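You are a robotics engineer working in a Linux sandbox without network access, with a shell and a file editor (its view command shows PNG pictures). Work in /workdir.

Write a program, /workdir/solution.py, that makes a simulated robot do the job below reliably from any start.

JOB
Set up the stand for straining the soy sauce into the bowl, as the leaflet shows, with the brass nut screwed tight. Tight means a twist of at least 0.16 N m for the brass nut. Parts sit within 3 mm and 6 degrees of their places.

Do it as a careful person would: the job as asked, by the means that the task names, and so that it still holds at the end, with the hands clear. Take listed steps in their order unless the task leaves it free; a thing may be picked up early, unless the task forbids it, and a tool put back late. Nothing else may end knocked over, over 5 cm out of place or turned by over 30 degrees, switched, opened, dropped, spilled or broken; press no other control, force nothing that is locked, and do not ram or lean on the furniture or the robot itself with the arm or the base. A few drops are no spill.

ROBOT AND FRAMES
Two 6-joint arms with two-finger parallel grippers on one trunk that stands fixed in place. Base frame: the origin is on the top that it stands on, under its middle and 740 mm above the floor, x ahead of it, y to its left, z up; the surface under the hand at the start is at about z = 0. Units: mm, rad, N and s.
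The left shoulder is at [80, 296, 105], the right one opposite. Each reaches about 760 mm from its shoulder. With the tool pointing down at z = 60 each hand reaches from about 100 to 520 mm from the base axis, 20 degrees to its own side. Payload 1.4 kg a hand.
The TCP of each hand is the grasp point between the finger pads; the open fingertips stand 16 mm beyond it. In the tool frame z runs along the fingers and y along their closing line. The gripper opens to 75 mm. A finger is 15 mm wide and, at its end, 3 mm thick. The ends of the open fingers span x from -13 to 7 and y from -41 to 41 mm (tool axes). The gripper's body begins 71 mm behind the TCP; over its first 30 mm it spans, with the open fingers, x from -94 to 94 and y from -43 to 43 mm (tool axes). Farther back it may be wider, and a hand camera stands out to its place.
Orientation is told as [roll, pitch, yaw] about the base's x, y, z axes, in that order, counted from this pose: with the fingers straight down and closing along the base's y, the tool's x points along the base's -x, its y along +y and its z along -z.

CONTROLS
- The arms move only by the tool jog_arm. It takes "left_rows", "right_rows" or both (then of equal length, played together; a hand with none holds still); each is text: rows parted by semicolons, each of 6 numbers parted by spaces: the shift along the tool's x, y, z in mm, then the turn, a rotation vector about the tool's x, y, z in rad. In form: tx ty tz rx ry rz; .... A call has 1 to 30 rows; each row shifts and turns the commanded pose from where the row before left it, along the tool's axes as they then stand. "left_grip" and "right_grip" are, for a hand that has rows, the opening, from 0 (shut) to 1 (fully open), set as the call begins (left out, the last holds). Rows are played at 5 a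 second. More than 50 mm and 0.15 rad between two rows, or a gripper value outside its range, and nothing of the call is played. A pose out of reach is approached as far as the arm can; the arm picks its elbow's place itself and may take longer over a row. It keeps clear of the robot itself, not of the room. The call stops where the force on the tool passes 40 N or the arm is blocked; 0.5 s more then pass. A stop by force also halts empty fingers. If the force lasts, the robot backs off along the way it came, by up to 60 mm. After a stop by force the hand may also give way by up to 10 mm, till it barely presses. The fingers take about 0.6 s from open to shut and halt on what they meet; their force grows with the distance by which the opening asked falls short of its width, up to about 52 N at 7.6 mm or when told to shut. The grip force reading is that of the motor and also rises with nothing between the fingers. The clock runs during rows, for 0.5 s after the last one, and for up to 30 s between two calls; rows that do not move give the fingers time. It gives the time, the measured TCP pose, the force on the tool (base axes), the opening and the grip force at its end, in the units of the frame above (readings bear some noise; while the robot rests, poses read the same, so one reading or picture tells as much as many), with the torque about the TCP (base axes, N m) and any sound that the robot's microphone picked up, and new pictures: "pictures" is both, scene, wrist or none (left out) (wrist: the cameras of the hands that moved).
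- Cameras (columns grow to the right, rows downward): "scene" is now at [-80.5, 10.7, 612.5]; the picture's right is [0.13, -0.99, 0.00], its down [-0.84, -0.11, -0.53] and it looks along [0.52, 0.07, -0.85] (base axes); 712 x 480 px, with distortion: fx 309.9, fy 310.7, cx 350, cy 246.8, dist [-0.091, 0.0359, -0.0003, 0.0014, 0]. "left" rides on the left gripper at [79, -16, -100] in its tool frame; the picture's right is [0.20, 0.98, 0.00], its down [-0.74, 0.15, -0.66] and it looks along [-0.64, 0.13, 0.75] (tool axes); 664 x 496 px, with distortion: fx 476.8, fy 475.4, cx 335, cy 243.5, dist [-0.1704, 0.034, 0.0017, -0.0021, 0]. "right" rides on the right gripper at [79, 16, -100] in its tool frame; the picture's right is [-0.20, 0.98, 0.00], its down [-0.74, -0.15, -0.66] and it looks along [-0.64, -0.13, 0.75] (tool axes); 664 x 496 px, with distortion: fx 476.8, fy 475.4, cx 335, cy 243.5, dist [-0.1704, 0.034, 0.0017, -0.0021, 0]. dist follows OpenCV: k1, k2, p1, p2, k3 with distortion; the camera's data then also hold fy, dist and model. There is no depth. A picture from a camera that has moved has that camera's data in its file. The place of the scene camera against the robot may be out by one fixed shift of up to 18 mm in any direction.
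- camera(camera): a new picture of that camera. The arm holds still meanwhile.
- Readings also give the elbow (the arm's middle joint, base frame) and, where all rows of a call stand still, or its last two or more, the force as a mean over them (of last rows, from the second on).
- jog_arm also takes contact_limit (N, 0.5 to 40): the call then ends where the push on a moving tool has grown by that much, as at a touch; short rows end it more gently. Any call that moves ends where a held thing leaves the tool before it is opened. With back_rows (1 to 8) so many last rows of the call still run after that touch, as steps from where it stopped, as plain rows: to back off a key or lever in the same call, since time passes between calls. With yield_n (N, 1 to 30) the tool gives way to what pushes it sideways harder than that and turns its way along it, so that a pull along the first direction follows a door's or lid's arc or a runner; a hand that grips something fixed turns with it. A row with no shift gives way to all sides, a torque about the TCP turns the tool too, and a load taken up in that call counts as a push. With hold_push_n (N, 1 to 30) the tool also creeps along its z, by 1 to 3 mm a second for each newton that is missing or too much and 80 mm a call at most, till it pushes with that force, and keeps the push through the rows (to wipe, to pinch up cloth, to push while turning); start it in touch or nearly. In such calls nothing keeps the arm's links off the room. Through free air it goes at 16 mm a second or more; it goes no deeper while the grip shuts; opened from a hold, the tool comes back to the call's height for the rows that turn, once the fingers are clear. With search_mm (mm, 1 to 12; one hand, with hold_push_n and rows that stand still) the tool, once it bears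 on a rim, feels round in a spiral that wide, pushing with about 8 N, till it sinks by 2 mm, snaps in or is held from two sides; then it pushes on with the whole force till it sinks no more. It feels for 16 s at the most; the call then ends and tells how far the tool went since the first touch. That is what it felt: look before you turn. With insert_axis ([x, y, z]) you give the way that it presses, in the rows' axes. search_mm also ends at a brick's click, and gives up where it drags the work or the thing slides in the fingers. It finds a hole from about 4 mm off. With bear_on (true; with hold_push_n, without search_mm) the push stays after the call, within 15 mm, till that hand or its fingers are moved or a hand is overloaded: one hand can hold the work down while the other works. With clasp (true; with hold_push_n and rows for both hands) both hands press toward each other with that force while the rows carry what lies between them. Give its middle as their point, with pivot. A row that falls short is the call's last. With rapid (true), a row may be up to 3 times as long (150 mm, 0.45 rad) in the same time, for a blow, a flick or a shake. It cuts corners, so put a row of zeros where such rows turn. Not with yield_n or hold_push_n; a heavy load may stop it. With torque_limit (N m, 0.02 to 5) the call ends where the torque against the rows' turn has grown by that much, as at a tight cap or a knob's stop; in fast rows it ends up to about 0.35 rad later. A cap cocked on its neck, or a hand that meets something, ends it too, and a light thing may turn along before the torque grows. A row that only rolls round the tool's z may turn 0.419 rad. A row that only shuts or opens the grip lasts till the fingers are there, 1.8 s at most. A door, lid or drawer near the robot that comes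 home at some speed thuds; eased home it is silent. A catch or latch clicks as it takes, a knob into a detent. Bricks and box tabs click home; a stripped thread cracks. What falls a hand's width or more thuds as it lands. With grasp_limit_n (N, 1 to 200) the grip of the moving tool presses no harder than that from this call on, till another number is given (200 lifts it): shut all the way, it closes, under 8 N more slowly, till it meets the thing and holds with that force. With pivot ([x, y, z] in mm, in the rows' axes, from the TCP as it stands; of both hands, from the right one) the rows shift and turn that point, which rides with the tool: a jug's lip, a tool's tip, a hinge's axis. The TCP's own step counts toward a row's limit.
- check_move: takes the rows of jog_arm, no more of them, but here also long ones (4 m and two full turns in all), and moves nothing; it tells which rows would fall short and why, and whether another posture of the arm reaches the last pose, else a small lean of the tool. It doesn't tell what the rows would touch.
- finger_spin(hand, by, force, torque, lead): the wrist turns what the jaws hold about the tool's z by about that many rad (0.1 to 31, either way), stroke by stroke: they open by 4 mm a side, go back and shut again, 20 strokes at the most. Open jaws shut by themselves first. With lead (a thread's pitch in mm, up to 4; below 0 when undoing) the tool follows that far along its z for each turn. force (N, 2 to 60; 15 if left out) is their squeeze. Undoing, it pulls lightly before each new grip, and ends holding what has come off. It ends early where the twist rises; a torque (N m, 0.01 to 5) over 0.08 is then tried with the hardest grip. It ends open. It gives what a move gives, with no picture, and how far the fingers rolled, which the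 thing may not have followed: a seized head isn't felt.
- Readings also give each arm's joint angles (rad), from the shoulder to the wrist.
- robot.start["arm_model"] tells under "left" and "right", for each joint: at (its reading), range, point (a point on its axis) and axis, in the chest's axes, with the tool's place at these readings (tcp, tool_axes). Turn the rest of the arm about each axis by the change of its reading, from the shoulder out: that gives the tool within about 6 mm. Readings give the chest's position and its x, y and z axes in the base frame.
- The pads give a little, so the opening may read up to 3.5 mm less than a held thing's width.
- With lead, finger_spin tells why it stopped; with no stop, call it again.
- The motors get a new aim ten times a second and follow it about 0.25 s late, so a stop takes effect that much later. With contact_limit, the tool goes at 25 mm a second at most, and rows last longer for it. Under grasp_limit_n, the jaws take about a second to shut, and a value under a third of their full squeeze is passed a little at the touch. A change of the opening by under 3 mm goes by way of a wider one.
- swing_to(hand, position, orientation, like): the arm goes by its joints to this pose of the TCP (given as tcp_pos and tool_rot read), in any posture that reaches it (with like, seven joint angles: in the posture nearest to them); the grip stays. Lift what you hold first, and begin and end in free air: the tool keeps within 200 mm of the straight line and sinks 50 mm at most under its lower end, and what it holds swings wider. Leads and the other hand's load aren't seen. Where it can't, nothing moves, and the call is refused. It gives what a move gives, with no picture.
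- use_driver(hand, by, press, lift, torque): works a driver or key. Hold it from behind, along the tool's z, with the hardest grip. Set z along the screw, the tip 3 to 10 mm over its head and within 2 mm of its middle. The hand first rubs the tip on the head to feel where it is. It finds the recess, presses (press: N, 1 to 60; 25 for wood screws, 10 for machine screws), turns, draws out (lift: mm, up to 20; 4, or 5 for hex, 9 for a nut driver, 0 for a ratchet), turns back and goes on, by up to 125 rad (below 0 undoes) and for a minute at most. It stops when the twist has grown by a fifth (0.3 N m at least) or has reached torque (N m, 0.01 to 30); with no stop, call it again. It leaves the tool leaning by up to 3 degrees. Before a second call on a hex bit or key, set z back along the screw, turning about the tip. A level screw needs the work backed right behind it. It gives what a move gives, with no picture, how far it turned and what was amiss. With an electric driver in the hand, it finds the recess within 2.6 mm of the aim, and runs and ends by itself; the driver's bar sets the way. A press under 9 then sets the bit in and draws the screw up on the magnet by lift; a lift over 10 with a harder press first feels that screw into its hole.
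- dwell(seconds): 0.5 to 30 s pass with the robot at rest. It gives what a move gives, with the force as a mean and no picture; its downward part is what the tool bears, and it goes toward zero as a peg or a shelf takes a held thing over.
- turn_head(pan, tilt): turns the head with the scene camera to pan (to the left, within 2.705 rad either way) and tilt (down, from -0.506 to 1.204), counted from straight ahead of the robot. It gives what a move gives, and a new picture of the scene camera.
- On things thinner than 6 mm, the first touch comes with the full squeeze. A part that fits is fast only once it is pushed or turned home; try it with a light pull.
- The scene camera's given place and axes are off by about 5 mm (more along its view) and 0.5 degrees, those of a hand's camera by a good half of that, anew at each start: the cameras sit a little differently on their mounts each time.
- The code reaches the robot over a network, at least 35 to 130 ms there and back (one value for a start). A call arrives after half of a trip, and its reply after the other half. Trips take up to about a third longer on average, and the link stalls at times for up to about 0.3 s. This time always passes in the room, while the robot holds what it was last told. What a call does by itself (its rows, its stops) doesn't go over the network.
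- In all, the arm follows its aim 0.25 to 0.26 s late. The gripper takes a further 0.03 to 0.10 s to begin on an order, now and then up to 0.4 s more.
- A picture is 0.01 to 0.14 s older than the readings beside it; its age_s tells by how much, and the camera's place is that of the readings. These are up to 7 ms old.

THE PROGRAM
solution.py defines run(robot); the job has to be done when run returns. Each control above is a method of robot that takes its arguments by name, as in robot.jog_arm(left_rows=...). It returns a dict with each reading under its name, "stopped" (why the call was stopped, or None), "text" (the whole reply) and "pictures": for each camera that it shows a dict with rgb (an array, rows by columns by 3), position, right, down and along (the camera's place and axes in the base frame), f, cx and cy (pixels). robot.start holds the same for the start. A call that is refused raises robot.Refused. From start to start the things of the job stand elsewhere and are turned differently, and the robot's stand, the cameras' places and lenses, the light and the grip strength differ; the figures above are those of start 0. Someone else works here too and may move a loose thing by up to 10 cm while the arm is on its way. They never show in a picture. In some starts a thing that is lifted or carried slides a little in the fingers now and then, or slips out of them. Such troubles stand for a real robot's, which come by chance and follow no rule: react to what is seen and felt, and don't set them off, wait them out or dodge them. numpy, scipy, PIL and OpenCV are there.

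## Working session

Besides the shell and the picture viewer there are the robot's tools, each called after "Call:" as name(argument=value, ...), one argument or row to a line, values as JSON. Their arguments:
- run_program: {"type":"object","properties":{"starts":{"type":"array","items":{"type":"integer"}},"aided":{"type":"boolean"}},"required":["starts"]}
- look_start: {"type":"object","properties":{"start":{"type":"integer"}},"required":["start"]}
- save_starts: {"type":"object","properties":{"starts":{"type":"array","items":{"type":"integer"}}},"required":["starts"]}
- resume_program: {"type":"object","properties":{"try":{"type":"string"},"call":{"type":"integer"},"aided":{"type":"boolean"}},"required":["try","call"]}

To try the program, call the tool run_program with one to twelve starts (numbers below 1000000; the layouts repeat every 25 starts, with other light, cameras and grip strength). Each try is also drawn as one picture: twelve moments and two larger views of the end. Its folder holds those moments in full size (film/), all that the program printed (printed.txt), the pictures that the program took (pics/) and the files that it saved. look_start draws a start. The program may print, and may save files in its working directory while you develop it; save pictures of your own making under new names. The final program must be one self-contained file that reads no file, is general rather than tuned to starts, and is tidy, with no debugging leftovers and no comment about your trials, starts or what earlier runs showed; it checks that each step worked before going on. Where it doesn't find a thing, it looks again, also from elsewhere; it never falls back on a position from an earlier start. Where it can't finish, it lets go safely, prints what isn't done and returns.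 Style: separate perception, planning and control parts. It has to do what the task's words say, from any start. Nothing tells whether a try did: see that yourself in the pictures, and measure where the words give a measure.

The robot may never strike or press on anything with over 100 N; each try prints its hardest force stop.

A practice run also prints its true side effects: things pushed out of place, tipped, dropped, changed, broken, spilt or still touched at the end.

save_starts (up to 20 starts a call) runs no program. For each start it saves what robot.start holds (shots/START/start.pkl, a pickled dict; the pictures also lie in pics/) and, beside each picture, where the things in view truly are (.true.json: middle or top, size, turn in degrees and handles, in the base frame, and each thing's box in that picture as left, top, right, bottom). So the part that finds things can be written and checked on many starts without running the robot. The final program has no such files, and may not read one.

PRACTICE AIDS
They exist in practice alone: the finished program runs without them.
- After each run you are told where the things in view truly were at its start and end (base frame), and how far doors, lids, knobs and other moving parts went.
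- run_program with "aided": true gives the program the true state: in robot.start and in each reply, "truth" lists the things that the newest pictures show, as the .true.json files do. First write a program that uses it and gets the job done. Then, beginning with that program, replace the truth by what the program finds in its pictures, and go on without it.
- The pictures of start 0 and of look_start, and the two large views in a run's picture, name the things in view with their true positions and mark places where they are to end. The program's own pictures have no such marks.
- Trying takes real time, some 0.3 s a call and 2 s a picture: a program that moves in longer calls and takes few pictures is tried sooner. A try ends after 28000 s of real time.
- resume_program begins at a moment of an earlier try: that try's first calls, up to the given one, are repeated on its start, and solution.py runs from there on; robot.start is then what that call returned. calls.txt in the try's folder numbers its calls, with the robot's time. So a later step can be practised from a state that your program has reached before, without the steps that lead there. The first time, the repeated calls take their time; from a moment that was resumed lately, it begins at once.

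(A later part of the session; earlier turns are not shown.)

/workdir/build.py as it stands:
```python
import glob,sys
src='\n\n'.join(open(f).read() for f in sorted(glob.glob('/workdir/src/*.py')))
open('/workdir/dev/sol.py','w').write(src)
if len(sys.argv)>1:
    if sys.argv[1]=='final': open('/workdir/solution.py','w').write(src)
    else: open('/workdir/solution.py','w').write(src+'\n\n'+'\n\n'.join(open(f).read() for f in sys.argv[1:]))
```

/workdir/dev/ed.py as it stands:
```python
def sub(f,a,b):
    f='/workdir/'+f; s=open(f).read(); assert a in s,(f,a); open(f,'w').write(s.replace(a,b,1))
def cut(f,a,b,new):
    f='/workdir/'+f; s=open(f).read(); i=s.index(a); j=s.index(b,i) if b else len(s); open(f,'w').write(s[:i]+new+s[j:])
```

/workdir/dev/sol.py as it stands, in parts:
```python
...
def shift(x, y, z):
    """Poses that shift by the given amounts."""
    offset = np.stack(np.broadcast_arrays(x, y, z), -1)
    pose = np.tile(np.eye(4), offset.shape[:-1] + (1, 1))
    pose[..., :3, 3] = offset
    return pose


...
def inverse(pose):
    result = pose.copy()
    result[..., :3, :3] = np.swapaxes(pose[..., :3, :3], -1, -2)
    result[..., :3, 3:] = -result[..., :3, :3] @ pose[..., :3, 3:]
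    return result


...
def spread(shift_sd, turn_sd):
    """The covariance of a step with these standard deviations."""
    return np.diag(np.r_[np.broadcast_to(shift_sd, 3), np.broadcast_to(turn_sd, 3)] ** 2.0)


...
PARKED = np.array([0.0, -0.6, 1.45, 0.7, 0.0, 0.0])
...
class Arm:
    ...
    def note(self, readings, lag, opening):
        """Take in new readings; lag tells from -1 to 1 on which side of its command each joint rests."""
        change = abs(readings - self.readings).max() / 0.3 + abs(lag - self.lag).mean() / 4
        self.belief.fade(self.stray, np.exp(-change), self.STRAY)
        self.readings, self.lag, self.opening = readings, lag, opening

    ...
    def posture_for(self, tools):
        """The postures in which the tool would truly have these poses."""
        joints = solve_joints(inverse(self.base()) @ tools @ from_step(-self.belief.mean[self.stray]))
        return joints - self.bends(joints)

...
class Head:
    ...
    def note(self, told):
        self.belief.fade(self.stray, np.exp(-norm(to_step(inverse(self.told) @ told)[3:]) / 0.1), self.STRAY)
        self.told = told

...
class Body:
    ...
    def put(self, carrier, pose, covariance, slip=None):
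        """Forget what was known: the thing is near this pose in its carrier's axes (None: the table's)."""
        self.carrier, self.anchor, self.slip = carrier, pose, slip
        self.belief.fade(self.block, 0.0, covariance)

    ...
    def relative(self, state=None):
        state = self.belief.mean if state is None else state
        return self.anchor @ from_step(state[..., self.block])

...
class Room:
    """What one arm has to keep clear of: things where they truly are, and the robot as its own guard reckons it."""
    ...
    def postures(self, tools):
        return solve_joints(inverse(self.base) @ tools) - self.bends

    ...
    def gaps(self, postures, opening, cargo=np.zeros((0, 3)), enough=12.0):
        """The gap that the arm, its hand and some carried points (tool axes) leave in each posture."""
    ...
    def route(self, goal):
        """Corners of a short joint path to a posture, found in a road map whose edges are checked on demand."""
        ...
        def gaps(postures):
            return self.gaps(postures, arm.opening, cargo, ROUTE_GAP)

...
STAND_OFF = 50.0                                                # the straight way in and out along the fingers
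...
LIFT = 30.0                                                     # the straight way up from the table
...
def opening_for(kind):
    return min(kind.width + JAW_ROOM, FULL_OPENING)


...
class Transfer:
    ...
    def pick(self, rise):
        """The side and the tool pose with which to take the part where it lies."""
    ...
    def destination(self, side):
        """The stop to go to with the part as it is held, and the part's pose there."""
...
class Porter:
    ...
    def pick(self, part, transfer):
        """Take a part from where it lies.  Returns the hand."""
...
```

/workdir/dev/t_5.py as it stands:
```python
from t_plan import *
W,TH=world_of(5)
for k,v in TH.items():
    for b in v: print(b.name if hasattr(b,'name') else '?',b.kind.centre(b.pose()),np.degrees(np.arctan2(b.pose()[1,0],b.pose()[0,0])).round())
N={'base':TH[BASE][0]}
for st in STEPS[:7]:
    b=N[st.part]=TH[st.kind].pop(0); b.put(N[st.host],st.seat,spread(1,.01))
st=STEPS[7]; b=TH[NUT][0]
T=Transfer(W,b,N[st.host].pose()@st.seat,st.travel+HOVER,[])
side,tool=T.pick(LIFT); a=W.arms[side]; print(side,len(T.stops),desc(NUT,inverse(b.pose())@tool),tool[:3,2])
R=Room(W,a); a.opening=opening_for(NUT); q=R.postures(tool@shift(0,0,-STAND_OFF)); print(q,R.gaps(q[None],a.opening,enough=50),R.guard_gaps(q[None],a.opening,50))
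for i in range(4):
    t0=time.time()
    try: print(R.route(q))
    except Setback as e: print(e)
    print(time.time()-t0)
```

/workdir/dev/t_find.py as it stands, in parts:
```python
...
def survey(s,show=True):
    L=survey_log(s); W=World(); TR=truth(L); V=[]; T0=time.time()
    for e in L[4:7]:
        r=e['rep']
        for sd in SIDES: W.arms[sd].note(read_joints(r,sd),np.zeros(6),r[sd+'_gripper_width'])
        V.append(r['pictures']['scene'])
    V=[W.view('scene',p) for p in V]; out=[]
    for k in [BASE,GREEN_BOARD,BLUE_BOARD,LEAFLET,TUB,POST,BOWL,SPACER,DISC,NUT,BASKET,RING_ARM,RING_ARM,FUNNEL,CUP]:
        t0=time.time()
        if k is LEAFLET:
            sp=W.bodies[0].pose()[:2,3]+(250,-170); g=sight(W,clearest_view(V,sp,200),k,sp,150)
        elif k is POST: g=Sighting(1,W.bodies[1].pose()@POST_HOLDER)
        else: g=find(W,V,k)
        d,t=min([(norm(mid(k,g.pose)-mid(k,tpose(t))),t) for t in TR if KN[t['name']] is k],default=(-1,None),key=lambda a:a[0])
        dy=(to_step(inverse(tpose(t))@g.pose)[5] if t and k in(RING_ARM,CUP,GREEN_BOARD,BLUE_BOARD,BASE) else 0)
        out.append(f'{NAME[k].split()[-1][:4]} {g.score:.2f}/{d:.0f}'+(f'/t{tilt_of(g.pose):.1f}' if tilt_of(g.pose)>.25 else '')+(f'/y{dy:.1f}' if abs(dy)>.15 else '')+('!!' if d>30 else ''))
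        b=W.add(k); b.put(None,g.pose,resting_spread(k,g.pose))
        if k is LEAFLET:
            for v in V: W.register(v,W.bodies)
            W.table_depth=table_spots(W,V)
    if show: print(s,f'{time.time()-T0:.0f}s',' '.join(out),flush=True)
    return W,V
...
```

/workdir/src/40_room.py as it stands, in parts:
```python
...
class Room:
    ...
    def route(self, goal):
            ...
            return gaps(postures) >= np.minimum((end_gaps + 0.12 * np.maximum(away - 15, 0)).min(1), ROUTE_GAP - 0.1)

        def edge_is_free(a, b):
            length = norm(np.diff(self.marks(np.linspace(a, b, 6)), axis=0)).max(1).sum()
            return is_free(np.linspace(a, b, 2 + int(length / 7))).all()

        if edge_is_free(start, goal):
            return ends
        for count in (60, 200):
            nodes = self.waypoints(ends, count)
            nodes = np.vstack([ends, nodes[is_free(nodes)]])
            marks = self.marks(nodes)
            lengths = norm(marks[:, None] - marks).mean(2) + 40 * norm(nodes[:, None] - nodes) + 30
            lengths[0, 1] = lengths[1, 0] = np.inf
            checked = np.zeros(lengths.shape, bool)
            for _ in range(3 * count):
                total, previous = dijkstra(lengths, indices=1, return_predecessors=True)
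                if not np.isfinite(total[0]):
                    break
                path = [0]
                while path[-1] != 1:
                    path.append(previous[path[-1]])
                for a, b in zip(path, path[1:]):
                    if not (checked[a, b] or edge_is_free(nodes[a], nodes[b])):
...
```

```bash
cd /workdir/dev; cat >> t_5.py <<'E'
print([ (s.pose[:3,3],round(s.value,1)) for s in T.stops])
for it in range(3):
    side,tool=T.pick(LIFT); a=W.arms[side]
    R=Room(W,a); a.opening=opening_for(st.kind); q=R.postures(tool@shift(0,0,-STAND_OFF)); print('pick',side,q,R.gaps(q[None],a.opening,enough=50)); r1=R.route(q)
    b.put(a,inverse(tool)@b.pose(),spread(1,.01)); a.load=b; a.note(a.posture_for(shift(0,0,LIFT)@tool),np.zeros(6),st.kind.width)
    stop,pose=T.destination(side); t2=pose@inverse(b.relative()); R=Room(W,a); q2=R.postures(shift(0,0,stop.rise)@t2); print('to',pose[:3,3],a.posture,q2,R.gaps(np.array([a.posture,q2]),a.opening,enough=50))
    for i in range(3):
        t0=time.time()
        try: r2=R.route(q2); print(len(r2))
        except Setback as e: print(e)
        print(time.time()-t0)
    a.load=None; b.put(None,pose,spread(1,.01)); a.note(a.posture_for(t2@shift(0,0,-STAND_OFF)),np.zeros(6),opening_for(st.kind)); print('back',len(Room(W,a).route(PARKED))); a.note(PARKED.copy(),np.zeros(6),75)
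    if stop is T.seat: break
E
python3 t_5.py | tail -24
```

```text
 [ 0.25  0.22  1.76  1.14 -0.    0.59]]
0.01282358169555664
[[ 0.   -0.6   1.45  0.7   0.    0.  ]
 [ 0.25  0.22  1.76  1.14 -0.    0.59]]
0.012761592864990234
[(array([430. , 270. , 214.5]), 0.0), (array([336.,   0.,   8.]), np.float64(23.4)), (array([328.,  80.,   8.]), np.float64(23.5)), (array([408.,  40.,   8.]), np.float64(23.6)), (array([ 248., -208.,    0.]), np.float64(24.0))]
pick left [ 0.25  0.22  1.76  1.14 -0.    0.59] [34.25]
to [336.   0.   8.] [0.25 0.23 1.82 1.07 0.   0.59] [-0.94  0.56  1.35  1.22  0.    1.42] [33.55 37.  ]
4
3.070410966873169
4
2.1862709522247314
4
1.5499622821807861
back 2
pick left [-0.97 -0.08  2.33  0.08  0.33 -0.31] [22.56]
to [430.  270.  214.5] [-0.92  0.05  2.22  0.05  0.29 -0.28] [-0.11 -0.15  1.57  0.86  0.08 -0.07] [19.3  22.64]
3
0.19574260711669922
3
0.228468656539917
3
0.11474180221557617
back 2
```

```bash
cd /workdir; python3 - <<'E'
import sys; sys.path.insert(0,'dev')
from ed import *
sub('src/40_room.py',"for count in (60, 200):","for count in (60, 0, 200):")
sub('src/40_room.py',"for _ in range(3 * count):","for _ in range(200 + 2 * count):")
E
python3 build.py; cd dev; python3 t_5.py | tail -18 & python3 t_find.py 0 1 2 3 4 5 6 7 8 9 10 11 > /tmp/f1.txt 2>&1; cat /tmp/f1.txt; wait
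```

```text
pick left [ 0.25  0.22  1.76  1.14 -0.    0.59] [34.25]
to [336.   0.   8.] [0.25 0.23 1.82 1.07 0.   0.59] [-0.94  0.56  1.35  1.22  0.    1.42] [33.55 37.  ]
4
3.9302797317504883
4
2.7318203449249268
4
2.345201015472412
back 2
pick left [-0.97 -0.08  2.33  0.08  0.33 -0.31] [22.56]
to [430.  270.  214.5] [-0.92  0.05  2.22  0.05  0.29 -0.28] [-0.11 -0.15  1.57  0.86  0.08 -0.07] [19.3  22.64]
3
0.4031403064727783
3
0.5029346942901611
3
0.13813161849975586
back 2
0 15s base 1.33/6 boar 1.20/6 boar 1.29/8 leaf 1.10/12 tub 0.90/5 post 1.00/5 bowl 1.48/6 spac 1.09/4 disc 1.06/7 nut 1.01/6 bask 1.24/8 arm 1.40/5 arm 1.22/13 funn 1.09/222!! cup 0.86/232/y0.2!!
1 8s base 1.35/16 boar 1.15/21 boar 1.04/12 leaf 1.09/18 tub 0.89/11 post 1.00/15 bowl 1.31/13 spac 1.27/16 disc 1.40/12 nut 0.94/15 bask 1.26/14 arm 1.23/16 arm 1.45/17 funn 1.01/16 cup 1.27/14
2 12s base 1.30/22 boar 1.15/20 boar 0.97/19 leaf 0.78/42!! tub 0.93/23 post 1.00/18 bowl 1.35/18 spac 1.00/20 disc 1.27/20 nut 1.31/18 bask 1.24/20 arm 1.39/21 arm 1.45/22 funn 1.13/266!! cup 0.92/321/y2.2!!
3 9s base 1.31/-1 boar 1.14/9 boar 1.11/4 leaf 1.04/17 tub 0.89/13 post 1.00/6 bowl 1.29/7 spac 1.08/6 disc 1.44/5 nut 1.14/6 bask 1.05/10 arm 1.24/5 arm 1.41/7 funn 0.96/167!! cup 0.89/190!!
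4 11s base 1.35/-1 boar 1.21/7 boar 1.23/13 leaf 1.01/18 tub 0.91/14 post 1.00/6 bowl 1.34/12 spac 0.86/9 disc 1.50/8 nut 1.25/5 bask 1.24/9 arm 1.41/8 arm 1.30/6 funn 1.25/9 cup 0.97/12
5 6s base 1.26/13 boar 1.09/14 boar 1.08/12 leaf 1.30/18 tub 0.86/10 post 1.00/14 bowl 1.43/10 spac 0.92/14 disc 1.23/10 nut 0.96/16 bask 1.32/9 arm 1.11/18 arm 1.43/14 funn 1.11/13 cup 1.27/18/t0.4
6 8s base 1.40/10 boar 1.10/9 boar 1.26/8 leaf 1.19/13 tub 0.92/-1 post 1.00/9 bowl 1.32/9 spac 1.18/10 disc 1.24/9 nut 1.11/9 bask 1.27/11 arm 1.36/18 arm 1.18/10 funn 1.17/10 cup 1.04/9
7 17s base 1.30/7 boar 1.21/5 boar 1.25/6 leaf 1.27/14 tub 0.88/10 post 1.00/7 bowl 1.43/8 spac 1.12/7 disc 1.41/8 nut 0.87/8 bask 1.17/11 arm 1.34/8 arm 1.15/7 funn 1.03/309!! cup 0.78/720/t3.1!!
8 11s base 1.32/5 boar 1.20/8 boar 1.06/5 leaf 1.23/14 tub 0.90/-1 post 1.00/6 bowl 1.31/6 spac 1.18/6 disc 1.12/6 nut 1.19/5 bask 1.25/8 arm 1.33/6 arm 1.39/4 funn 1.01/9 cup 0.99/8
9 10s base 1.34/-1 boar 1.16/10 boar 1.05/14 leaf 1.05/31!! tub 0.93/16 post 1.00/8 bowl 1.30/13 spac 1.08/9 disc 1.44/14 nut 1.22/9 bask 1.18/15 arm 1.42/9 arm 1.37/9 funn 1.07/16 cup 0.98/11
10 8s base 1.35/-1 boar 1.27/9 boar 1.12/7 leaf 1.20/25 tub 0.91/9 post 1.00/7 bowl 1.35/9 spac 0.95/8 disc 1.03/9 nut 1.28/9 bask 1.15/10 arm 1.22/8 arm 1.45/8 funn 0.99/15 cup 1.01/12
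11 11s base 1.17/12 boar 1.31/8 boar 1.01/11 leaf 1.15/29 tub 0.87/-1 post 1.00/10 bowl 1.26/13 spac 0.91/11 disc 1.38/12 nut 1.21/10 bask 1.22/18 arm 1.31/9 arm 1.29/9 funn 0.86/223!! cup 0.89/255/y-1.0!!
```

```bash
cd /workdir/dev; python3 t_find.py 12 13 14 15 16 18 > /tmp/f1.txt 2>&1 & python3 t_find.py 19 20 21 22 23 24 > /tmp/f2.txt 2>&1; wait; cat /tmp/f1.txt /tmp/f2.txt
```

```text
12 23s base 1.21/9 boar 1.26/9 boar 1.13/6 leaf 1.24/17 tub 0.97/14 post 1.00/8 bowl 1.34/9 spac 0.98/11 disc 0.95/12 nut 1.13/8 bask 1.13/9 arm 1.38/11 arm 1.26/9 funn 0.98/317!! cup 0.86/358/y0.4!!
13 20s base 1.34/-1 boar 1.21/10 boar 1.10/7 leaf 1.25/11 tub 0.92/3 post 1.00/7 bowl 1.25/7 spac 1.14/9 disc 1.21/7 nut 1.24/7 bask 1.18/7 arm 1.32/8 arm 1.39/8 funn 1.01/251!! cup 0.87/279/y-0.7!!
14 36s base 1.30/15 boar 1.20/16 boar 0.99/12 leaf 1.19/-1 tub 0.88/18 post 1.00/15 bowl 1.26/12 spac 1.02/14 disc 1.11/12 nut 1.19/16 bask 1.24/14 arm 1.36/16 arm 0.97/15 funn 1.05/10 cup 0.98/11
15 24s base 1.27/6 boar 1.17/5 boar 1.10/7 leaf 1.26/13 tub 0.81/5 post 1.00/6 bowl 1.41/6 spac 1.22/5 disc 1.28/8 nut 1.23/6 bask 1.28/8 arm 1.42/7 arm 1.16/7 funn 1.13/234!! cup 0.86/258!!
16 68s base 1.30/-1 boar 1.08/6 boar 1.10/7 leaf 1.22/13 tub 0.84/4 post 1.00/4 bowl 1.31/6 spac 1.16/6 disc 1.37/8 nut 1.16/5 bask 1.23/9 arm 1.36/5 arm 1.32/5 funn 1.03/284!! cup 0.83/319/y-1.3!!
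18 34s base 1.28/7 boar 1.22/11 boar 1.14/7 leaf 1.25/5 tub 0.91/4 post 1.00/8 bowl 1.28/3 spac 1.14/7 disc 1.14/6 nut 1.24/5 bask 1.27/5 arm 1.24/12 arm 1.38/7 funn 0.90/5 cup 0.81/492/y0.9!!
19 48s base 1.26/15 boar 1.13/12 boar 1.09/14 leaf 1.10/-1 tub 0.85/15 post 1.00/12 bowl 1.13/13 spac 1.01/13 disc 1.03/11 nut 1.23/12 bask 1.11/10 arm 1.26/14 arm 1.42/12 funn 0.94/226/t1.2!! cup 0.84/294/y3.0!!
20 32s base 1.35/5 boar 1.18/4 boar 1.12/9 leaf 1.13/14 tub 0.84/9 post 1.00/5 bowl 1.32/8 spac 1.22/7 disc 1.46/8 nut 1.33/6 bask 1.20/9 arm 1.25/7 arm 1.37/5 funn 1.04/285!! cup 0.97/304!!
21 30s base 1.33/9 boar 1.21/8 boar 0.96/11 leaf 0.91/18 tub 0.90/-1 post 1.00/5 bowl 1.30/5 spac 1.21/5 disc 1.21/6 nut 1.35/4 bask 1.22/4 arm 1.25/5 arm 1.42/8 funn 1.03/266!! cup 0.94/290/y-1.8!!
22 30s base 1.34/10 boar 1.20/13 boar 1.19/9 leaf 1.16/6 tub 0.85/10 post 1.00/11 bowl 1.38/10 spac 1.16/11 disc 1.49/7 nut 1.20/11 bask 1.23/8 arm 1.44/11 arm 1.16/14 funn 1.00/205!! cup 0.93/206/y2.7!!
23 28s base 1.35/-1 boar 1.26/10 boar 1.17/12 leaf 1.03/8 tub 0.86/13 post 1.00/12 bowl 1.33/11 spac 0.97/11 disc 1.42/8 nut 1.11/13 bask 1.16/11 arm 1.32/11 arm 1.30/11 funn 1.01/298!! cup 0.86/316/y1.8!!
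24 23s base 1.33/-1 boar 1.24/15 boar 1.15/17 leaf 0.99/53!! tub 0.90/22 post 1.00/17 bowl 1.37/18 spac 0.94/20 disc 1.16/20 nut 0.73/16/t1.6 bask 1.28/17 arm 1.16/18 arm 1.38/19 funn 1.05/32!! cup 0.98/22
```

```bash
cd /workdir; sed -i 's/RING_ARM,RING_ARM,FUNNEL,CUP\]/RING_ARM,RING_ARM,CUP,FUNNEL]/' dev/t_find.py; python3 build.py dev/x_dev.py; cp -r src /tmp/src_027; cd dev; python3 t_find.py 0 2 3 7 11 12 13 15 > /tmp/f1.txt 2>&1 & python3 t_find.py 16 18 19 20 21 22 23 24 > /tmp/f2.txt 2>&1; wait; cat /tmp/f1.txt /tmp/f2.txt | sed 's/base.*bask/ bask/'
```

```text
0 18s  bask 1.24/8 arm 1.40/5 arm 1.22/13 cup 1.15/6 funn 1.00/11
2 20s  bask 1.24/20 arm 1.39/21 arm 1.45/22 cup 1.24/18 funn 1.09/30
3 17s  bask 1.05/10 arm 1.24/5 arm 1.41/7 cup 1.07/7 funn 0.92/8
7 27s  bask 1.17/11 arm 1.34/8 arm 1.15/7 cup 1.15/6 funn 0.81/1060/t1.2!!
11 36s  bask 1.22/18 arm 1.31/9 arm 1.29/9 cup 0.99/23 funn 0.82/14
12 28s  bask 1.13/9 arm 1.38/11 arm 1.26/9 cup 1.06/9 funn 0.84/86/t1.1!!
13 20s  bask 1.18/7 arm 1.32/8 arm 1.39/8 cup 1.18/11/t0.3 funn 0.96/7
15 15s  bask 1.28/8 arm 1.42/7 arm 1.16/7 cup 1.29/8/t0.4 funn 1.02/12
16 20s  bask 1.23/9 arm 1.36/5 arm 1.32/5 cup 1.11/10 funn 1.04/17
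18 33s  bask 1.27/5 arm 1.24/12 arm 1.38/7 cup 0.91/391/t0.3/y1.4!! funn 0.83/176/t0.3!!
19 30s  bask 1.11/10 arm 1.26/14 arm 1.42/12 cup 0.94/19 funn 0.81/71/t1.2!!
20 20s  bask 1.20/9 arm 1.25/7 arm 1.37/5 cup 1.30/21 funn 1.05/15
21 23s  bask 1.22/4 arm 1.25/5 arm 1.42/8 cup 1.14/8 funn 0.93/10
22 17s  bask 1.23/8 arm 1.44/11 arm 1.16/14 cup 1.15/8 funn 1.07/9
23 18s  bask 1.16/11 arm 1.32/11 arm 1.30/11 cup 1.06/10 funn 0.87/8
24 21s  bask 1.28/17 arm 1.16/18 arm 1.38/19 cup 0.98/22 funn 1.05/32!!
```

Call:
run_program(
  starts=[203,204,224,205,210,211,213,215],
)

```text
start 203: the program ran to its end; ended at 1431 s after 712 calls; force stops 0; side effects: none; picture: runs/027_start203/film.png
truly, at the start (base frame, mm): catch bowl middle [426.0, -319.0, 29.0], turned 39.0 degrees; square post middle [441.0, 139.0, 113.0], turned -86.0 degrees; ring arm middle [378.0, 360.0, 29.0], turned 103.0 degrees; steel funnel middle [454.0, -182.0, 47.0], turned -175.0 degrees; gauze disc middle [159.0, -139.0, 16.0], turned 32.0 degrees; red spacer middle [215.0, -15.0, 10.0], turned 13.0 degrees; ring arm middle [348.0, 213.0, 30.0], turned -86.0 degrees; strainer cup middle [303.0, -243.0, 30.0], turned -103.0 degrees; seed basket middle [221.0, -403.0, 22.0], turned -164.0 degrees; brass nut middle [369.0, 101.0, 17.0], turned -119.0 degrees; blue board middle [365.0, -280.0, 16.0], turned -90.0 degrees; green board middle [350.0, 218.0, 17.0], turned -86.0 degrees; blue straining cloth middle [591.0, 232.0, 15.0]; straining stand leaflet middle [620.0, -220.0, 133.0], turned -90.0 degrees; teal t-shirt middle [437.0, -535.0, 41.0]; washing tub middle [445.0, -540.0, 35.0], turned 0.0 degrees
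truly, at the end (base frame, mm): catch bowl middle [325.0, -32.0, 41.0], turned 95.0 degrees; square post middle [429.0, -30.0, 125.0], turned -90.0 degrees; ring arm middle [367.0, -30.0, 127.0], turned -90.0 degrees; steel funnel middle [326.0, -30.0, 89.0], turned 82.0 degrees; gauze disc middle [326.0, -29.0, 129.0], turned -30.0 degrees; red spacer middle [429.0, -30.0, 160.0], turned -90.0 degrees; ring arm middle [366.0, -30.0, 191.0], turned -90.0 degrees; strainer cup middle [324.0, -59.0, 170.0], turned -88.0 degrees; seed basket middle [323.0, -30.0, 194.0], turned -29.0 degrees; brass nut middle [428.0, -30.0, 223.0], turned -165.0 degrees
lower arm: no grip brought it to its seat
end 712 calls 1431s real 1932s

start 204: the program ran to its end; ended at 1364 s after 641 calls; force stops 0; side effects: none; picture: runs/027_start204/film.png
truly, at the start (base frame, mm): catch bowl middle [393.0, -350.0, 29.0], turned 90.0 degrees; square post middle [450.0, 135.0, 113.0], turned -90.0 degrees; ring arm middle [318.0, 362.0, 30.0], turned 145.0 degrees; steel funnel middle [186.0, -87.0, 39.0], turned -157.0 degrees; gauze disc middle [191.0, 26.0, 16.0], turned -47.0 degrees; red spacer middle [447.0, 80.0, 15.0], turned -80.0 degrees; ring arm middle [363.0, 215.0, 30.0], turned -90.0 degrees; strainer cup middle [373.0, -208.0, 30.0], turned 179.0 degrees; seed basket middle [162.0, -241.0, 17.0], turned -54.0 degrees; brass nut middle [240.0, 105.0, 17.0], turned -32.0 degrees; blue board middle [374.0, -291.0, 16.0], turned -89.0 degrees; green board middle [365.0, 220.0, 17.0], turned -90.0 degrees; blue straining cloth middle [591.0, 232.0, 15.0]; straining stand leaflet middle [624.0, -217.0, 133.0], turned -89.0 degrees; teal t-shirt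 middle [437.0, -535.0, 41.0]; washing tub middle [445.0, -540.0, 35.0], turned 0.0 degrees
truly, at the end (base frame, mm): catch bowl middle [325.0, -29.0, 41.0], turned 164.0 degrees; ring arm middle [366.0, -30.0, 191.0], turned -90.0 degrees; steel funnel middle [325.0, -30.0, 89.0], turned 50.0 degrees; gauze disc middle [325.0, -29.0, 129.0], turned -69.0 degrees; red spacer middle [429.0, -31.0, 160.0], turned -90.0 degrees; ring arm middle [367.0, -30.0, 127.0], turned -90.0 degrees; strainer cup middle [324.0, -59.0, 170.0], turned -90.0 degrees; seed basket middle [325.0, -30.0, 194.0], turned 3.0 degrees; brass nut middle [428.0, -30.0, 223.0], turned -35.0 degrees
end 641 calls 1364s real 1765s

start 224: the program ran to its end; ended at 1820 s after 800 calls; force stops 0; side effects: none; picture: runs/027_start224/film.png
truly, at the start (base frame, mm): catch bowl middle [317.0, -359.0, 29.0], turned 129.0 degrees; square post middle [445.0, 136.0, 113.0], turned -90.0 degrees; ring arm middle [444.0, 396.0, 27.0], turned -179.0 degrees; steel funnel middle [470.0, -210.0, 47.0], turned 33.0 degrees; gauze disc middle [353.0, -180.0, 24.0], turned 84.0 degrees; red spacer middle [361.0, 375.0, 12.0], turned -16.0 degrees; ring arm middle [358.0, 216.0, 30.0], turned -90.0 degrees; strainer cup middle [280.0, -216.0, 30.0], turned 90.0 degrees; seed basket middle [127.0, -188.0, 17.0], turned -26.0 degrees; brass nut middle [270.0, 69.0, 15.0], turned -5.0 degrees; blue board middle [365.0, -280.0, 16.0], turned -90.0 degrees; green board middle [360.0, 221.0, 17.0], turned -90.0 degrees; blue straining cloth middle [591.0, 232.0, 15.0]; straining stand leaflet middle [626.0, -209.0, 133.0], turned -90.0 degrees; teal t-shirt middle [437.0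, -535.0, 41.0]; washing tub middle [445.0, -540.0, 35.0], turned 0.0 degrees
truly, at the end (base frame, mm): catch bowl middle [324.0, -29.0, 41.0], turned -157.0 degrees; square post middle [429.0, -30.0, 125.0], turned -90.0 degrees; ring arm middle [367.0, -30.0, 127.0], turned -90.0 degrees; steel funnel middle [325.0, -29.0, 89.0], turned -54.0 degrees; gauze disc middle [325.0, -30.0, 129.0], turned 117.0 degrees; red spacer middle [429.0, -30.0, 160.0], turned 179.0 degrees; ring arm middle [366.0, -30.0, 191.0], turned -90.0 degrees; strainer cup middle [325.0, -59.0, 170.0], turned -91.0 degrees; seed basket middle [325.0, -31.0, 194.0], turned 80.0 degrees; brass nut middle [428.0, -30.0, 223.0], turned -46.0 degrees
cup: it seems 3.8 mm and 4 degrees off its seat
cup: it is not where it was
cup: it has moved too far in the fingers
end 800 calls 1820s real 2753s

start 205: the program ran to its end; ended at 1351 s after 650 calls; force stops 0; side effects: none; picture: runs/027_start205/film.png
truly, at the start (base frame, mm): catch bowl middle [420.0, -35.0, 29.0], turned -90.0 degrees; square post middle [420.0, 459.0, 113.0], turned -84.0 degrees; ring arm middle [343.0, 682.0, 28.0], turned 114.0 degrees; steel funnel middle [363.0, 75.0, 47.0], turned -16.0 degrees; gauze disc middle [294.0, -81.0, 24.0], turned 147.0 degrees; red spacer middle [515.0, 334.0, 10.0], turned 59.0 degrees; ring arm middle [324.0, 529.0, 30.0], turned -84.0 degrees; strainer cup middle [201.0, 124.0, 19.0], turned 164.0 degrees; seed basket middle [174.0, -89.0, 17.0], turned 74.0 degrees; brass nut middle [333.0, 397.0, 13.0], turned -64.0 degrees; teal t-shirt middle [437.0, -235.0, 41.0]; slate base middle [360.0, 270.0, 30.0], turned -90.0 degrees; washing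 tub middle [445.0, -240.0, 35.0], turned 0.0 degrees; green board middle [326.0, 534.0, 17.0], turned -84.0 degrees; blue board middle [365.0, 20.0, 16.0], turned -90.0 degrees; straining stand leaflet middle [620.0, 80.0, 133.0], turned -90.0 degrees
truly, at the end (base frame, mm): catch bowl middle [327.0, 269.0, 41.0], turned -63.0 degrees; square post middle [429.0, 270.0, 125.0], turned -90.0 degrees; ring arm middle [367.0, 270.0, 127.0], turned -90.0 degrees; steel funnel middle [326.0, 270.0, 89.0], turned -105.0 degrees; gauze disc middle [326.0, 270.0, 129.0], turned -158.0 degrees; red spacer middle [429.0, 270.0, 160.0], turned 90.0 degrees; ring arm middle [366.0, 270.0, 191.0], turned -90.0 degrees; strainer cup middle [325.0, 241.0, 170.0], turned -90.0 degrees; seed basket middle [325.0, 269.0, 194.0], turned 150.0 degrees; brass nut middle [428.0, 270.0, 223.0], turned 13.0 degrees
end 650 calls 1351s real 1821s

start 210: the program ran to its end; ended at 1373 s after 665 calls; force stops 0; side effects: none; picture: runs/027_start210/film.png
truly, at the start (base frame, mm): catch bowl middle [388.0, -326.0, 29.0], turned 19.0 degrees; square post middle [415.0, 156.0, 113.0], turned -92.0 degrees; ring arm middle [366.0, 375.0, 30.0], turned -168.0 degrees; steel funnel middle [440.0, -210.0, 47.0], turned -90.0 degrees; gauze disc middle [365.0, -184.0, 24.0], turned -96.0 degrees; red spacer middle [546.0, 64.0, 10.0], turned -130.0 degrees; ring arm middle [330.0, 239.0, 30.0], turned -92.0 degrees; strainer cup middle [205.0, -348.0, 22.0], turned 95.0 degrees; seed basket middle [265.0, -174.0, 25.0], turned 140.0 degrees; brass nut middle [192.0, -135.0, 9.0], turned -19.0 degrees; blue board middle [365.0, -280.0, 16.0], turned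 -90.0 degrees; green board middle [333.0, 244.0, 17.0], turned -92.0 degrees; blue straining cloth middle [591.0, 232.0, 15.0]; straining stand leaflet middle [620.0, -220.0, 133.0], turned -90.0 degrees; teal t-shirt middle [437.0, -535.0, 41.0]; washing tub middle [445.0, -540.0, 35.0], turned 0.0 degrees
truly, at the end (base frame, mm): catch bowl middle [326.0, -30.0, 41.0], turned 67.0 degrees; square post middle [429.0, -30.0, 125.0], turned -90.0 degrees; ring arm middle [367.0, -30.0, 127.0], turned -90.0 degrees; steel funnel middle [326.0, -30.0, 89.0], turned -58.0 degrees; gauze disc middle [326.0, -30.0, 129.0], turned -88.0 degrees; red spacer middle [428.0, -30.0, 160.0], turned 180.0 degrees; ring arm middle [366.0, -30.0, 191.0], turned -90.0 degrees; strainer cup middle [325.0, -58.0, 170.0], turned -91.0 degrees; seed basket middle [326.0, -30.0, 194.0], turned 163.0 degrees; brass nut middle [428.0, -30.0, 223.0], turned 33.0 degrees
end 665 calls 1373s real 1803s

start 211: the program ran to its end; ended at 1453 s after 678 calls; force stops 0; side effects: none; picture: runs/027_start211/film.png
truly, at the start (base frame, mm): catch bowl middle [426.0, -521.0, 29.0], turned 171.0 degrees; square post middle [437.0, -15.0, 113.0], turned -90.0 degrees; ring arm middle [323.0, 265.0, 22.0], turned -125.0 degrees; steel funnel middle [432.0, -328.0, 47.0], turned 14.0 degrees; gauze disc middle [186.0, -222.0, 16.0], turned -135.0 degrees; red spacer middle [525.0, -94.0, 10.0], turned -68.0 degrees; ring arm middle [217.0, 83.0, 30.0], turned -115.0 degrees; strainer cup middle [245.0, -354.0, 34.0], turned -19.0 degrees; seed basket middle [243.0, -558.0, 25.0], turned -114.0 degrees; brass nut middle [179.0, -115.0, 9.0], turned -173.0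 degrees; slate base middle [360.0, -180.0, 30.0], turned -90.0 degrees; blue board middle [365.0, -430.0, 16.0], turned -90.0 degrees; straining stand leaflet middle [620.0, -370.0, 133.0], turned -90.0 degrees; white muslin middle [631.0, 277.0, 17.0]; green board middle [351.0, 69.0, 17.0], turned -90.0 degrees; blue straining cloth middle [591.0, 82.0, 15.0]
truly, at the end (base frame, mm): catch bowl middle [326.0, -179.0, 41.0], turned -143.0 degrees; square post middle [429.0, -180.0, 125.0], turned -90.0 degrees; ring arm middle [366.0, -180.0, 191.0], turned -90.0 degrees; steel funnel middle [326.0, -181.0, 89.0], turned -79.0 degrees; gauze disc middle [325.0, -182.0, 129.0], turned 165.0 degrees; red spacer middle [429.0, -180.0, 160.0], turned -90.0 degrees; ring arm middle [367.0, -180.0, 127.0], turned -90.0 degrees; strainer cup middle [324.0, -209.0, 170.0], turned -90.0 degrees; seed basket middle [324.0, -179.0, 194.0], turned -46.0 degrees; brass nut middle [428.0, -180.0, 223.0], turned 172.0 degrees
end 678 calls 1453s real 1927s

start 213: the program ran to its end; ended at 1376 s after 668 calls; force stops 0; side effects: none; picture: runs/027_start213/film.png
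truly, at the start (base frame, mm): catch bowl middle [453.0, -362.0, 29.0], turned 94.0 degrees; square post middle [444.0, 148.0, 113.0], turned -89.0 degrees; ring arm middle [256.0, 352.0, 30.0], turned -123.0 degrees; steel funnel middle [452.0, -220.0, 47.0], turned -137.0 degrees; gauze disc middle [316.0, -252.0, 24.0], turned -111.0 degrees; red spacer middle [178.0, -91.0, 10.0], turned 2.0 degrees; ring arm middle [335.0, 172.0, 30.0], turned 30.0 degrees; strainer cup middle [225.0, -178.0, 29.0], turned 90.0 degrees; seed basket middle [272.0, -385.0, 25.0], turned -26.0 degrees; brass nut middle [182.0, -3.0, 9.0], turned 101.0 degrees; blue board middle [361.0, -273.0, 16.0], turned -91.0 degrees; green board middle [357.0, 231.0, 17.0], turned -89.0 degrees; blue straining cloth middle [591.0, 232.0, 15.0]; straining stand leaflet middle [620.0, -220.0, 133.0], turned -90.0 degrees; teal t-shirt middle [437.0, -535.0, 41.0]; washing tub middle [445.0, -540.0, 35.0], turned 0.0 degrees
truly, at the end (base frame, mm): catch bowl middle [325.0, -29.0, 41.0], turned 152.0 degrees; square post middle [429.0, -30.0, 125.0], turned -90.0 degrees; ring arm middle [367.0, -30.0, 127.0], turned -90.0 degrees; steel funnel middle [326.0, -30.0, 89.0], turned -83.0 degrees; gauze disc middle [326.0, -30.0, 129.0], turned -76.0 degrees; red spacer middle [428.0, -30.0, 160.0], turned 0.0 degrees; ring arm middle [366.0, -30.0, 191.0], turned -90.0 degrees; strainer cup middle [326.0, -59.0, 170.0], turned -89.0 degrees; seed basket middle [326.0, -31.0, 194.0], turned 67.0 degrees; brass nut middle [428.0, -30.0, 223.0], turned 74.0 degrees
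upper arm: it seems 2.7 mm and 8 degrees off its seat
end 668 calls 1376s real 1737s

start 215: the simulator could not run this start; take another
```

```bash
cd /workdir/runs; for r in 027_*; do echo "#### $r"; grep -E "=====|SETBACK|SEEK|SETDOWN|NO VIEW|RELOCATE.*True|WIGGLE|STOPPED|SOUND" $r/log.txt | cut -c1-130 | grep -v "torque" | awk '{printf "%s | ", $0; if ($0 ~ /=====/) printf "\n"}'; echo; done
```

```text
#### 027_start203
[25 64s] ===== bowl | 
[79 182s] ===== post | 
[120 246s] ===== lower arm | 
[135 276s] SETDOWN [444.7 465.8   0. ] tilt 0.00 | [156 312s] SETDOWN [444.7 465.8   0. ] tilt 0.00 | [176 334s] SETDOWN [444.7 465.8   0. ] tilt 0.00 | [195 355s] SETDOWN [440.9 475.    0. ] tilt 0.00 | [203 365s] SETBACK no grip brought it to its seat | [243 421s] ===== funnel | 
[281 509s] WIGGLE 2.5 [ -0.8   0.2  -6.5  10.6  52.2 -20.4] | [288 516s] ===== gauze disc | 
[324 587s] ===== spacer | 
[367 662s] ===== upper arm | 
[404 724s] WIGGLE 2.5 [  1.   -2.  -11.4  53.9  69.1  -0.9] | [412 732s] ===== nut | 
[618 1216s] ===== cup | 
[652 1298s] WIGGLE 2.5 [ -0.7  -0.    0.4  15.2  23.2 -12.4] | [656 1307s] WIGGLE 4.5 [ -0.5   0.7  -0.3 -11.5 -18.4  -4.4] | [665 1319s] ===== basket | 
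[700 1406s] WIGGLE 0.8 [ -3.4   0.6  -7.1 -68.7  39.4 -88.7] | 
#### 027_start204
[25 64s] ===== bowl | 
[44 138s] SEEK cup False | [86 227s] ===== post | 
[124 290s] ===== lower arm | 
[167 362s] WIGGLE 2.5 [-0.2 -0.3 -1.1  5.4  3.6 -6.8] | [174 367s] ===== funnel | 
[222 463s] ===== gauze disc | 
[264 551s] ===== spacer | 
[308 624s] ===== upper arm | 
[319 648s] SETDOWN [345.8 220.7   8. ] tilt 0.00 | [369 736s] ===== nut | 
[567 1209s] ===== cup | 
[604 1279s] ===== basket | 

#### 027_start205
[25 60s] ===== bowl | 
[78 178s] ===== post | 
[116 238s] ===== lower arm | 
[127 263s] SETDOWN [171.  -16.9   0. ] tilt 0.00 | [174 349s] WIGGLE 2.5 [-0.6  1.5 -1.   5.4  4.4 -6.3] | [181 354s] ===== funnel | 
[219 440s] WIGGLE 2.5 [ 0.1  1.  -0.1 16.2  0.6  7.5] | [223 448s] WIGGLE 4.5 [ -0.3  -1.    0.  -19.9  -9.8  -4.1] | [232 456s] ===== gauze disc | 
[264 530s] RELOCATE gauze disc True [ -0.5   1.4   2.    0.2 -12.5  -5.6] | [270 537s] ===== spacer | 
[314 608s] ===== upper arm | 
[349 671s] WIGGLE 2.5 [ 0.6 -0.  -8.6  9.4 42.6  3.6] | [353 679s] WIGGLE 4.5 [ -0.3  -0.3  -4.6  -0.6 -10.8  -1.3] | [360 684s] ===== nut | 
[566 1170s] ===== cup | 
[612 1261s] ===== basket | 

#### 027_start210
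[25 58s] ===== bowl | 
[80 172s] ===== post | 
[121 234s] ===== lower arm | 
[132 260s] SETDOWN [179.   16.9   0. ] tilt 0.00 | [184 349s] ===== funnel | 
[225 414s] ===== gauze disc | 
[258 486s] WIGGLE 2.5 [ -0.3   1.   -0.6  -4.3  -9.  -11.2] | [265 492s] ===== spacer | 
[277 517s] SETDOWN [344. 168.   8.] tilt 0.00 | [330 599s] ===== upper arm | 
[367 664s] WIGGLE 2.5 [ -0.1   1.2 -11.2  31.2  43.4  -5. ] | [371 672s] WIGGLE 4.5 [ -0.2   1.4  -4.7 -18.1 -18.8 -14.5] | [378 677s] ===== nut | 
[587 1164s] ===== cup | 
[626 1280s] ===== basket | 

#### 027_start211
[25 62s] ===== bowl | 
[80 192s] ===== post | 
[109 247s] WIGGLE 0.8 [ 1.7 -0.2 -7.3 -7.3 23.1 -3.2] | [119 256s] ===== lower arm | 
[165 330s] ===== funnel | 
[204 417s] WIGGLE 2.5 [-0.6  2.5 -0.7 30.7  8.8  2.8] | [208 426s] WIGGLE 4.5 [  0.5   0.6  -0.1 -14.3  -8.7  -3.2] | [217 435s] ===== gauze disc | 
[247 512s] WIGGLE 0.8 [ 0.1 -0.6 -2.8 15.9 23.8 24.8] | [251 522s] WIGGLE 2.5 [  0.1  -4.   -6.1  37.5  -4.3 -10. ] | [258 535s] WIGGLE 2.5 [  0.5   1.   -0.3  -6.2 -11.9  84.1] | [262 544s] WIGGLE 4.5 [-0.5  0.1 -0.5 -4.   5.9 89.2] | [271 553s] ===== spacer | 
[313 620s] ===== upper arm | 
[326 644s] SETDOWN [360.9  51.    8. ] tilt 0.00 | [376 724s] ===== nut | 
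[578 1212s] ===== cup | 
[589 1236s] SETDOWN [331.9  31.    8. ] tilt 0.00 | [640 1360s] ===== basket | 

#### 027_start213
[26 69s] ===== bowl | 
[81 194s] ===== post | 
[118 261s] WIGGLE 2.5 [ 1.5  2.6 -4.9  0.3  2.   0.9] | [125 266s] ===== lower arm | 
[137 291s] SETDOWN [111.1 123.    0. ] tilt 0.00 | [186 385s] WIGGLE 2.5 [-0.2  0.4  0.2 -2.2 -1.7 -5. ] | [193 390s] ===== funnel | 
[233 460s] ===== gauze disc | 
[269 529s] ===== spacer | 
[313 600s] ===== upper arm | 
[364 691s] SETBACK it seems 2.7 mm and 8 degrees off its seat | [364 691s] SEEKSEAT upper arm | [366 694s] RELOCATE upper arm True [  2.   -1.3  -0.6 -12.5 -27.6  10.8] | [368 699s] SEEKSEAT -> True [-0.1 -0.1  0.2 -4.1 -8.6  2. ] | [370 702s] ===== nut | 
[560 1144s] ===== cup | 
[571 1174s] SETDOWN [ 347.5 -238.     8. ] tilt 0.00 | [623 1272s] ===== basket | 

#### 027_start224
[26 68s] ===== bowl | 
[48 155s] SEEK funnel False | [93 257s] ===== post | 
[131 321s] WIGGLE 2.5 [ 0.3  0.3 -2.7 -2.   1.7  7.6] | [138 326s] ===== lower arm | 
[153 355s] SETDOWN [150.2  20.7   0. ] tilt 0.00 | [210 456s] ===== funnel | 
[250 542s] ===== gauze disc | 
[284 621s] WIGGLE 0.8 [ -4.9  -3.7  -6.5 -30.5  34.8   3.2] | [288 629s] WIGGLE 2.5 [ 1.9 -3.2 -7.2 -7.1 33.3 20.2] | [298 639s] ===== spacer | 
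[347 725s] ===== upper arm | 
[385 788s] WIGGLE 2.5 [  1.3   0.1 -12.9  16.3  27.1  -4.5] | [392 793s] ===== nut | 
[405 847s] SETDOWN [283.  130.9  13.1] tilt 0.61 | [609 1331s] ===== cup | 
[642 1411s] WIGGLE 2.5 [-1.1  1.1  0.7 62.7 20.5 12.8] | [646 1422s] WIGGLE 4.5 [ -0.7   2.4  -0.2 -24.    6.5  -9.1] | [660 1454s] SETBACK it seems 3.8 mm and 4 degrees off its seat | [660 1454s] SEEKSEAT cup | [664 1473s] RELOCATE cup True [ -2.4  -1.3   1.9  20.3 -62.   56.2] | [664 1473s] SEEKSEAT -> True [ -2.4  -1.3   1.9  20.3 -62.   56.1] | [676 1502s] SETBACK it is not where it was | [676 1502s] SEEKSEAT cup | [678 1508s] RELOCATE cup True [  0.6  -0.1   0.9  10.8 -22.  616. ] | [680 1520s] SEEKSEAT -> True [  1.1   0.7   0.5   5.7  -3.3 669.6] | [695 1558s] SETBACK it has moved too far in the fingers | [698 1578s] SETDOWN [337.  195.9   8. ] tilt 0.00 | [745 1696s] WIGGLE 2.5 [ -0.3   0.1  -0.1  24.  -34.9  -1.3] | [749 1706s] WIGGLE 4.5 [ -0.1   0.6  -2.    1.5   0.2 -21.8] | [756 1718s] ===== basket | 
```

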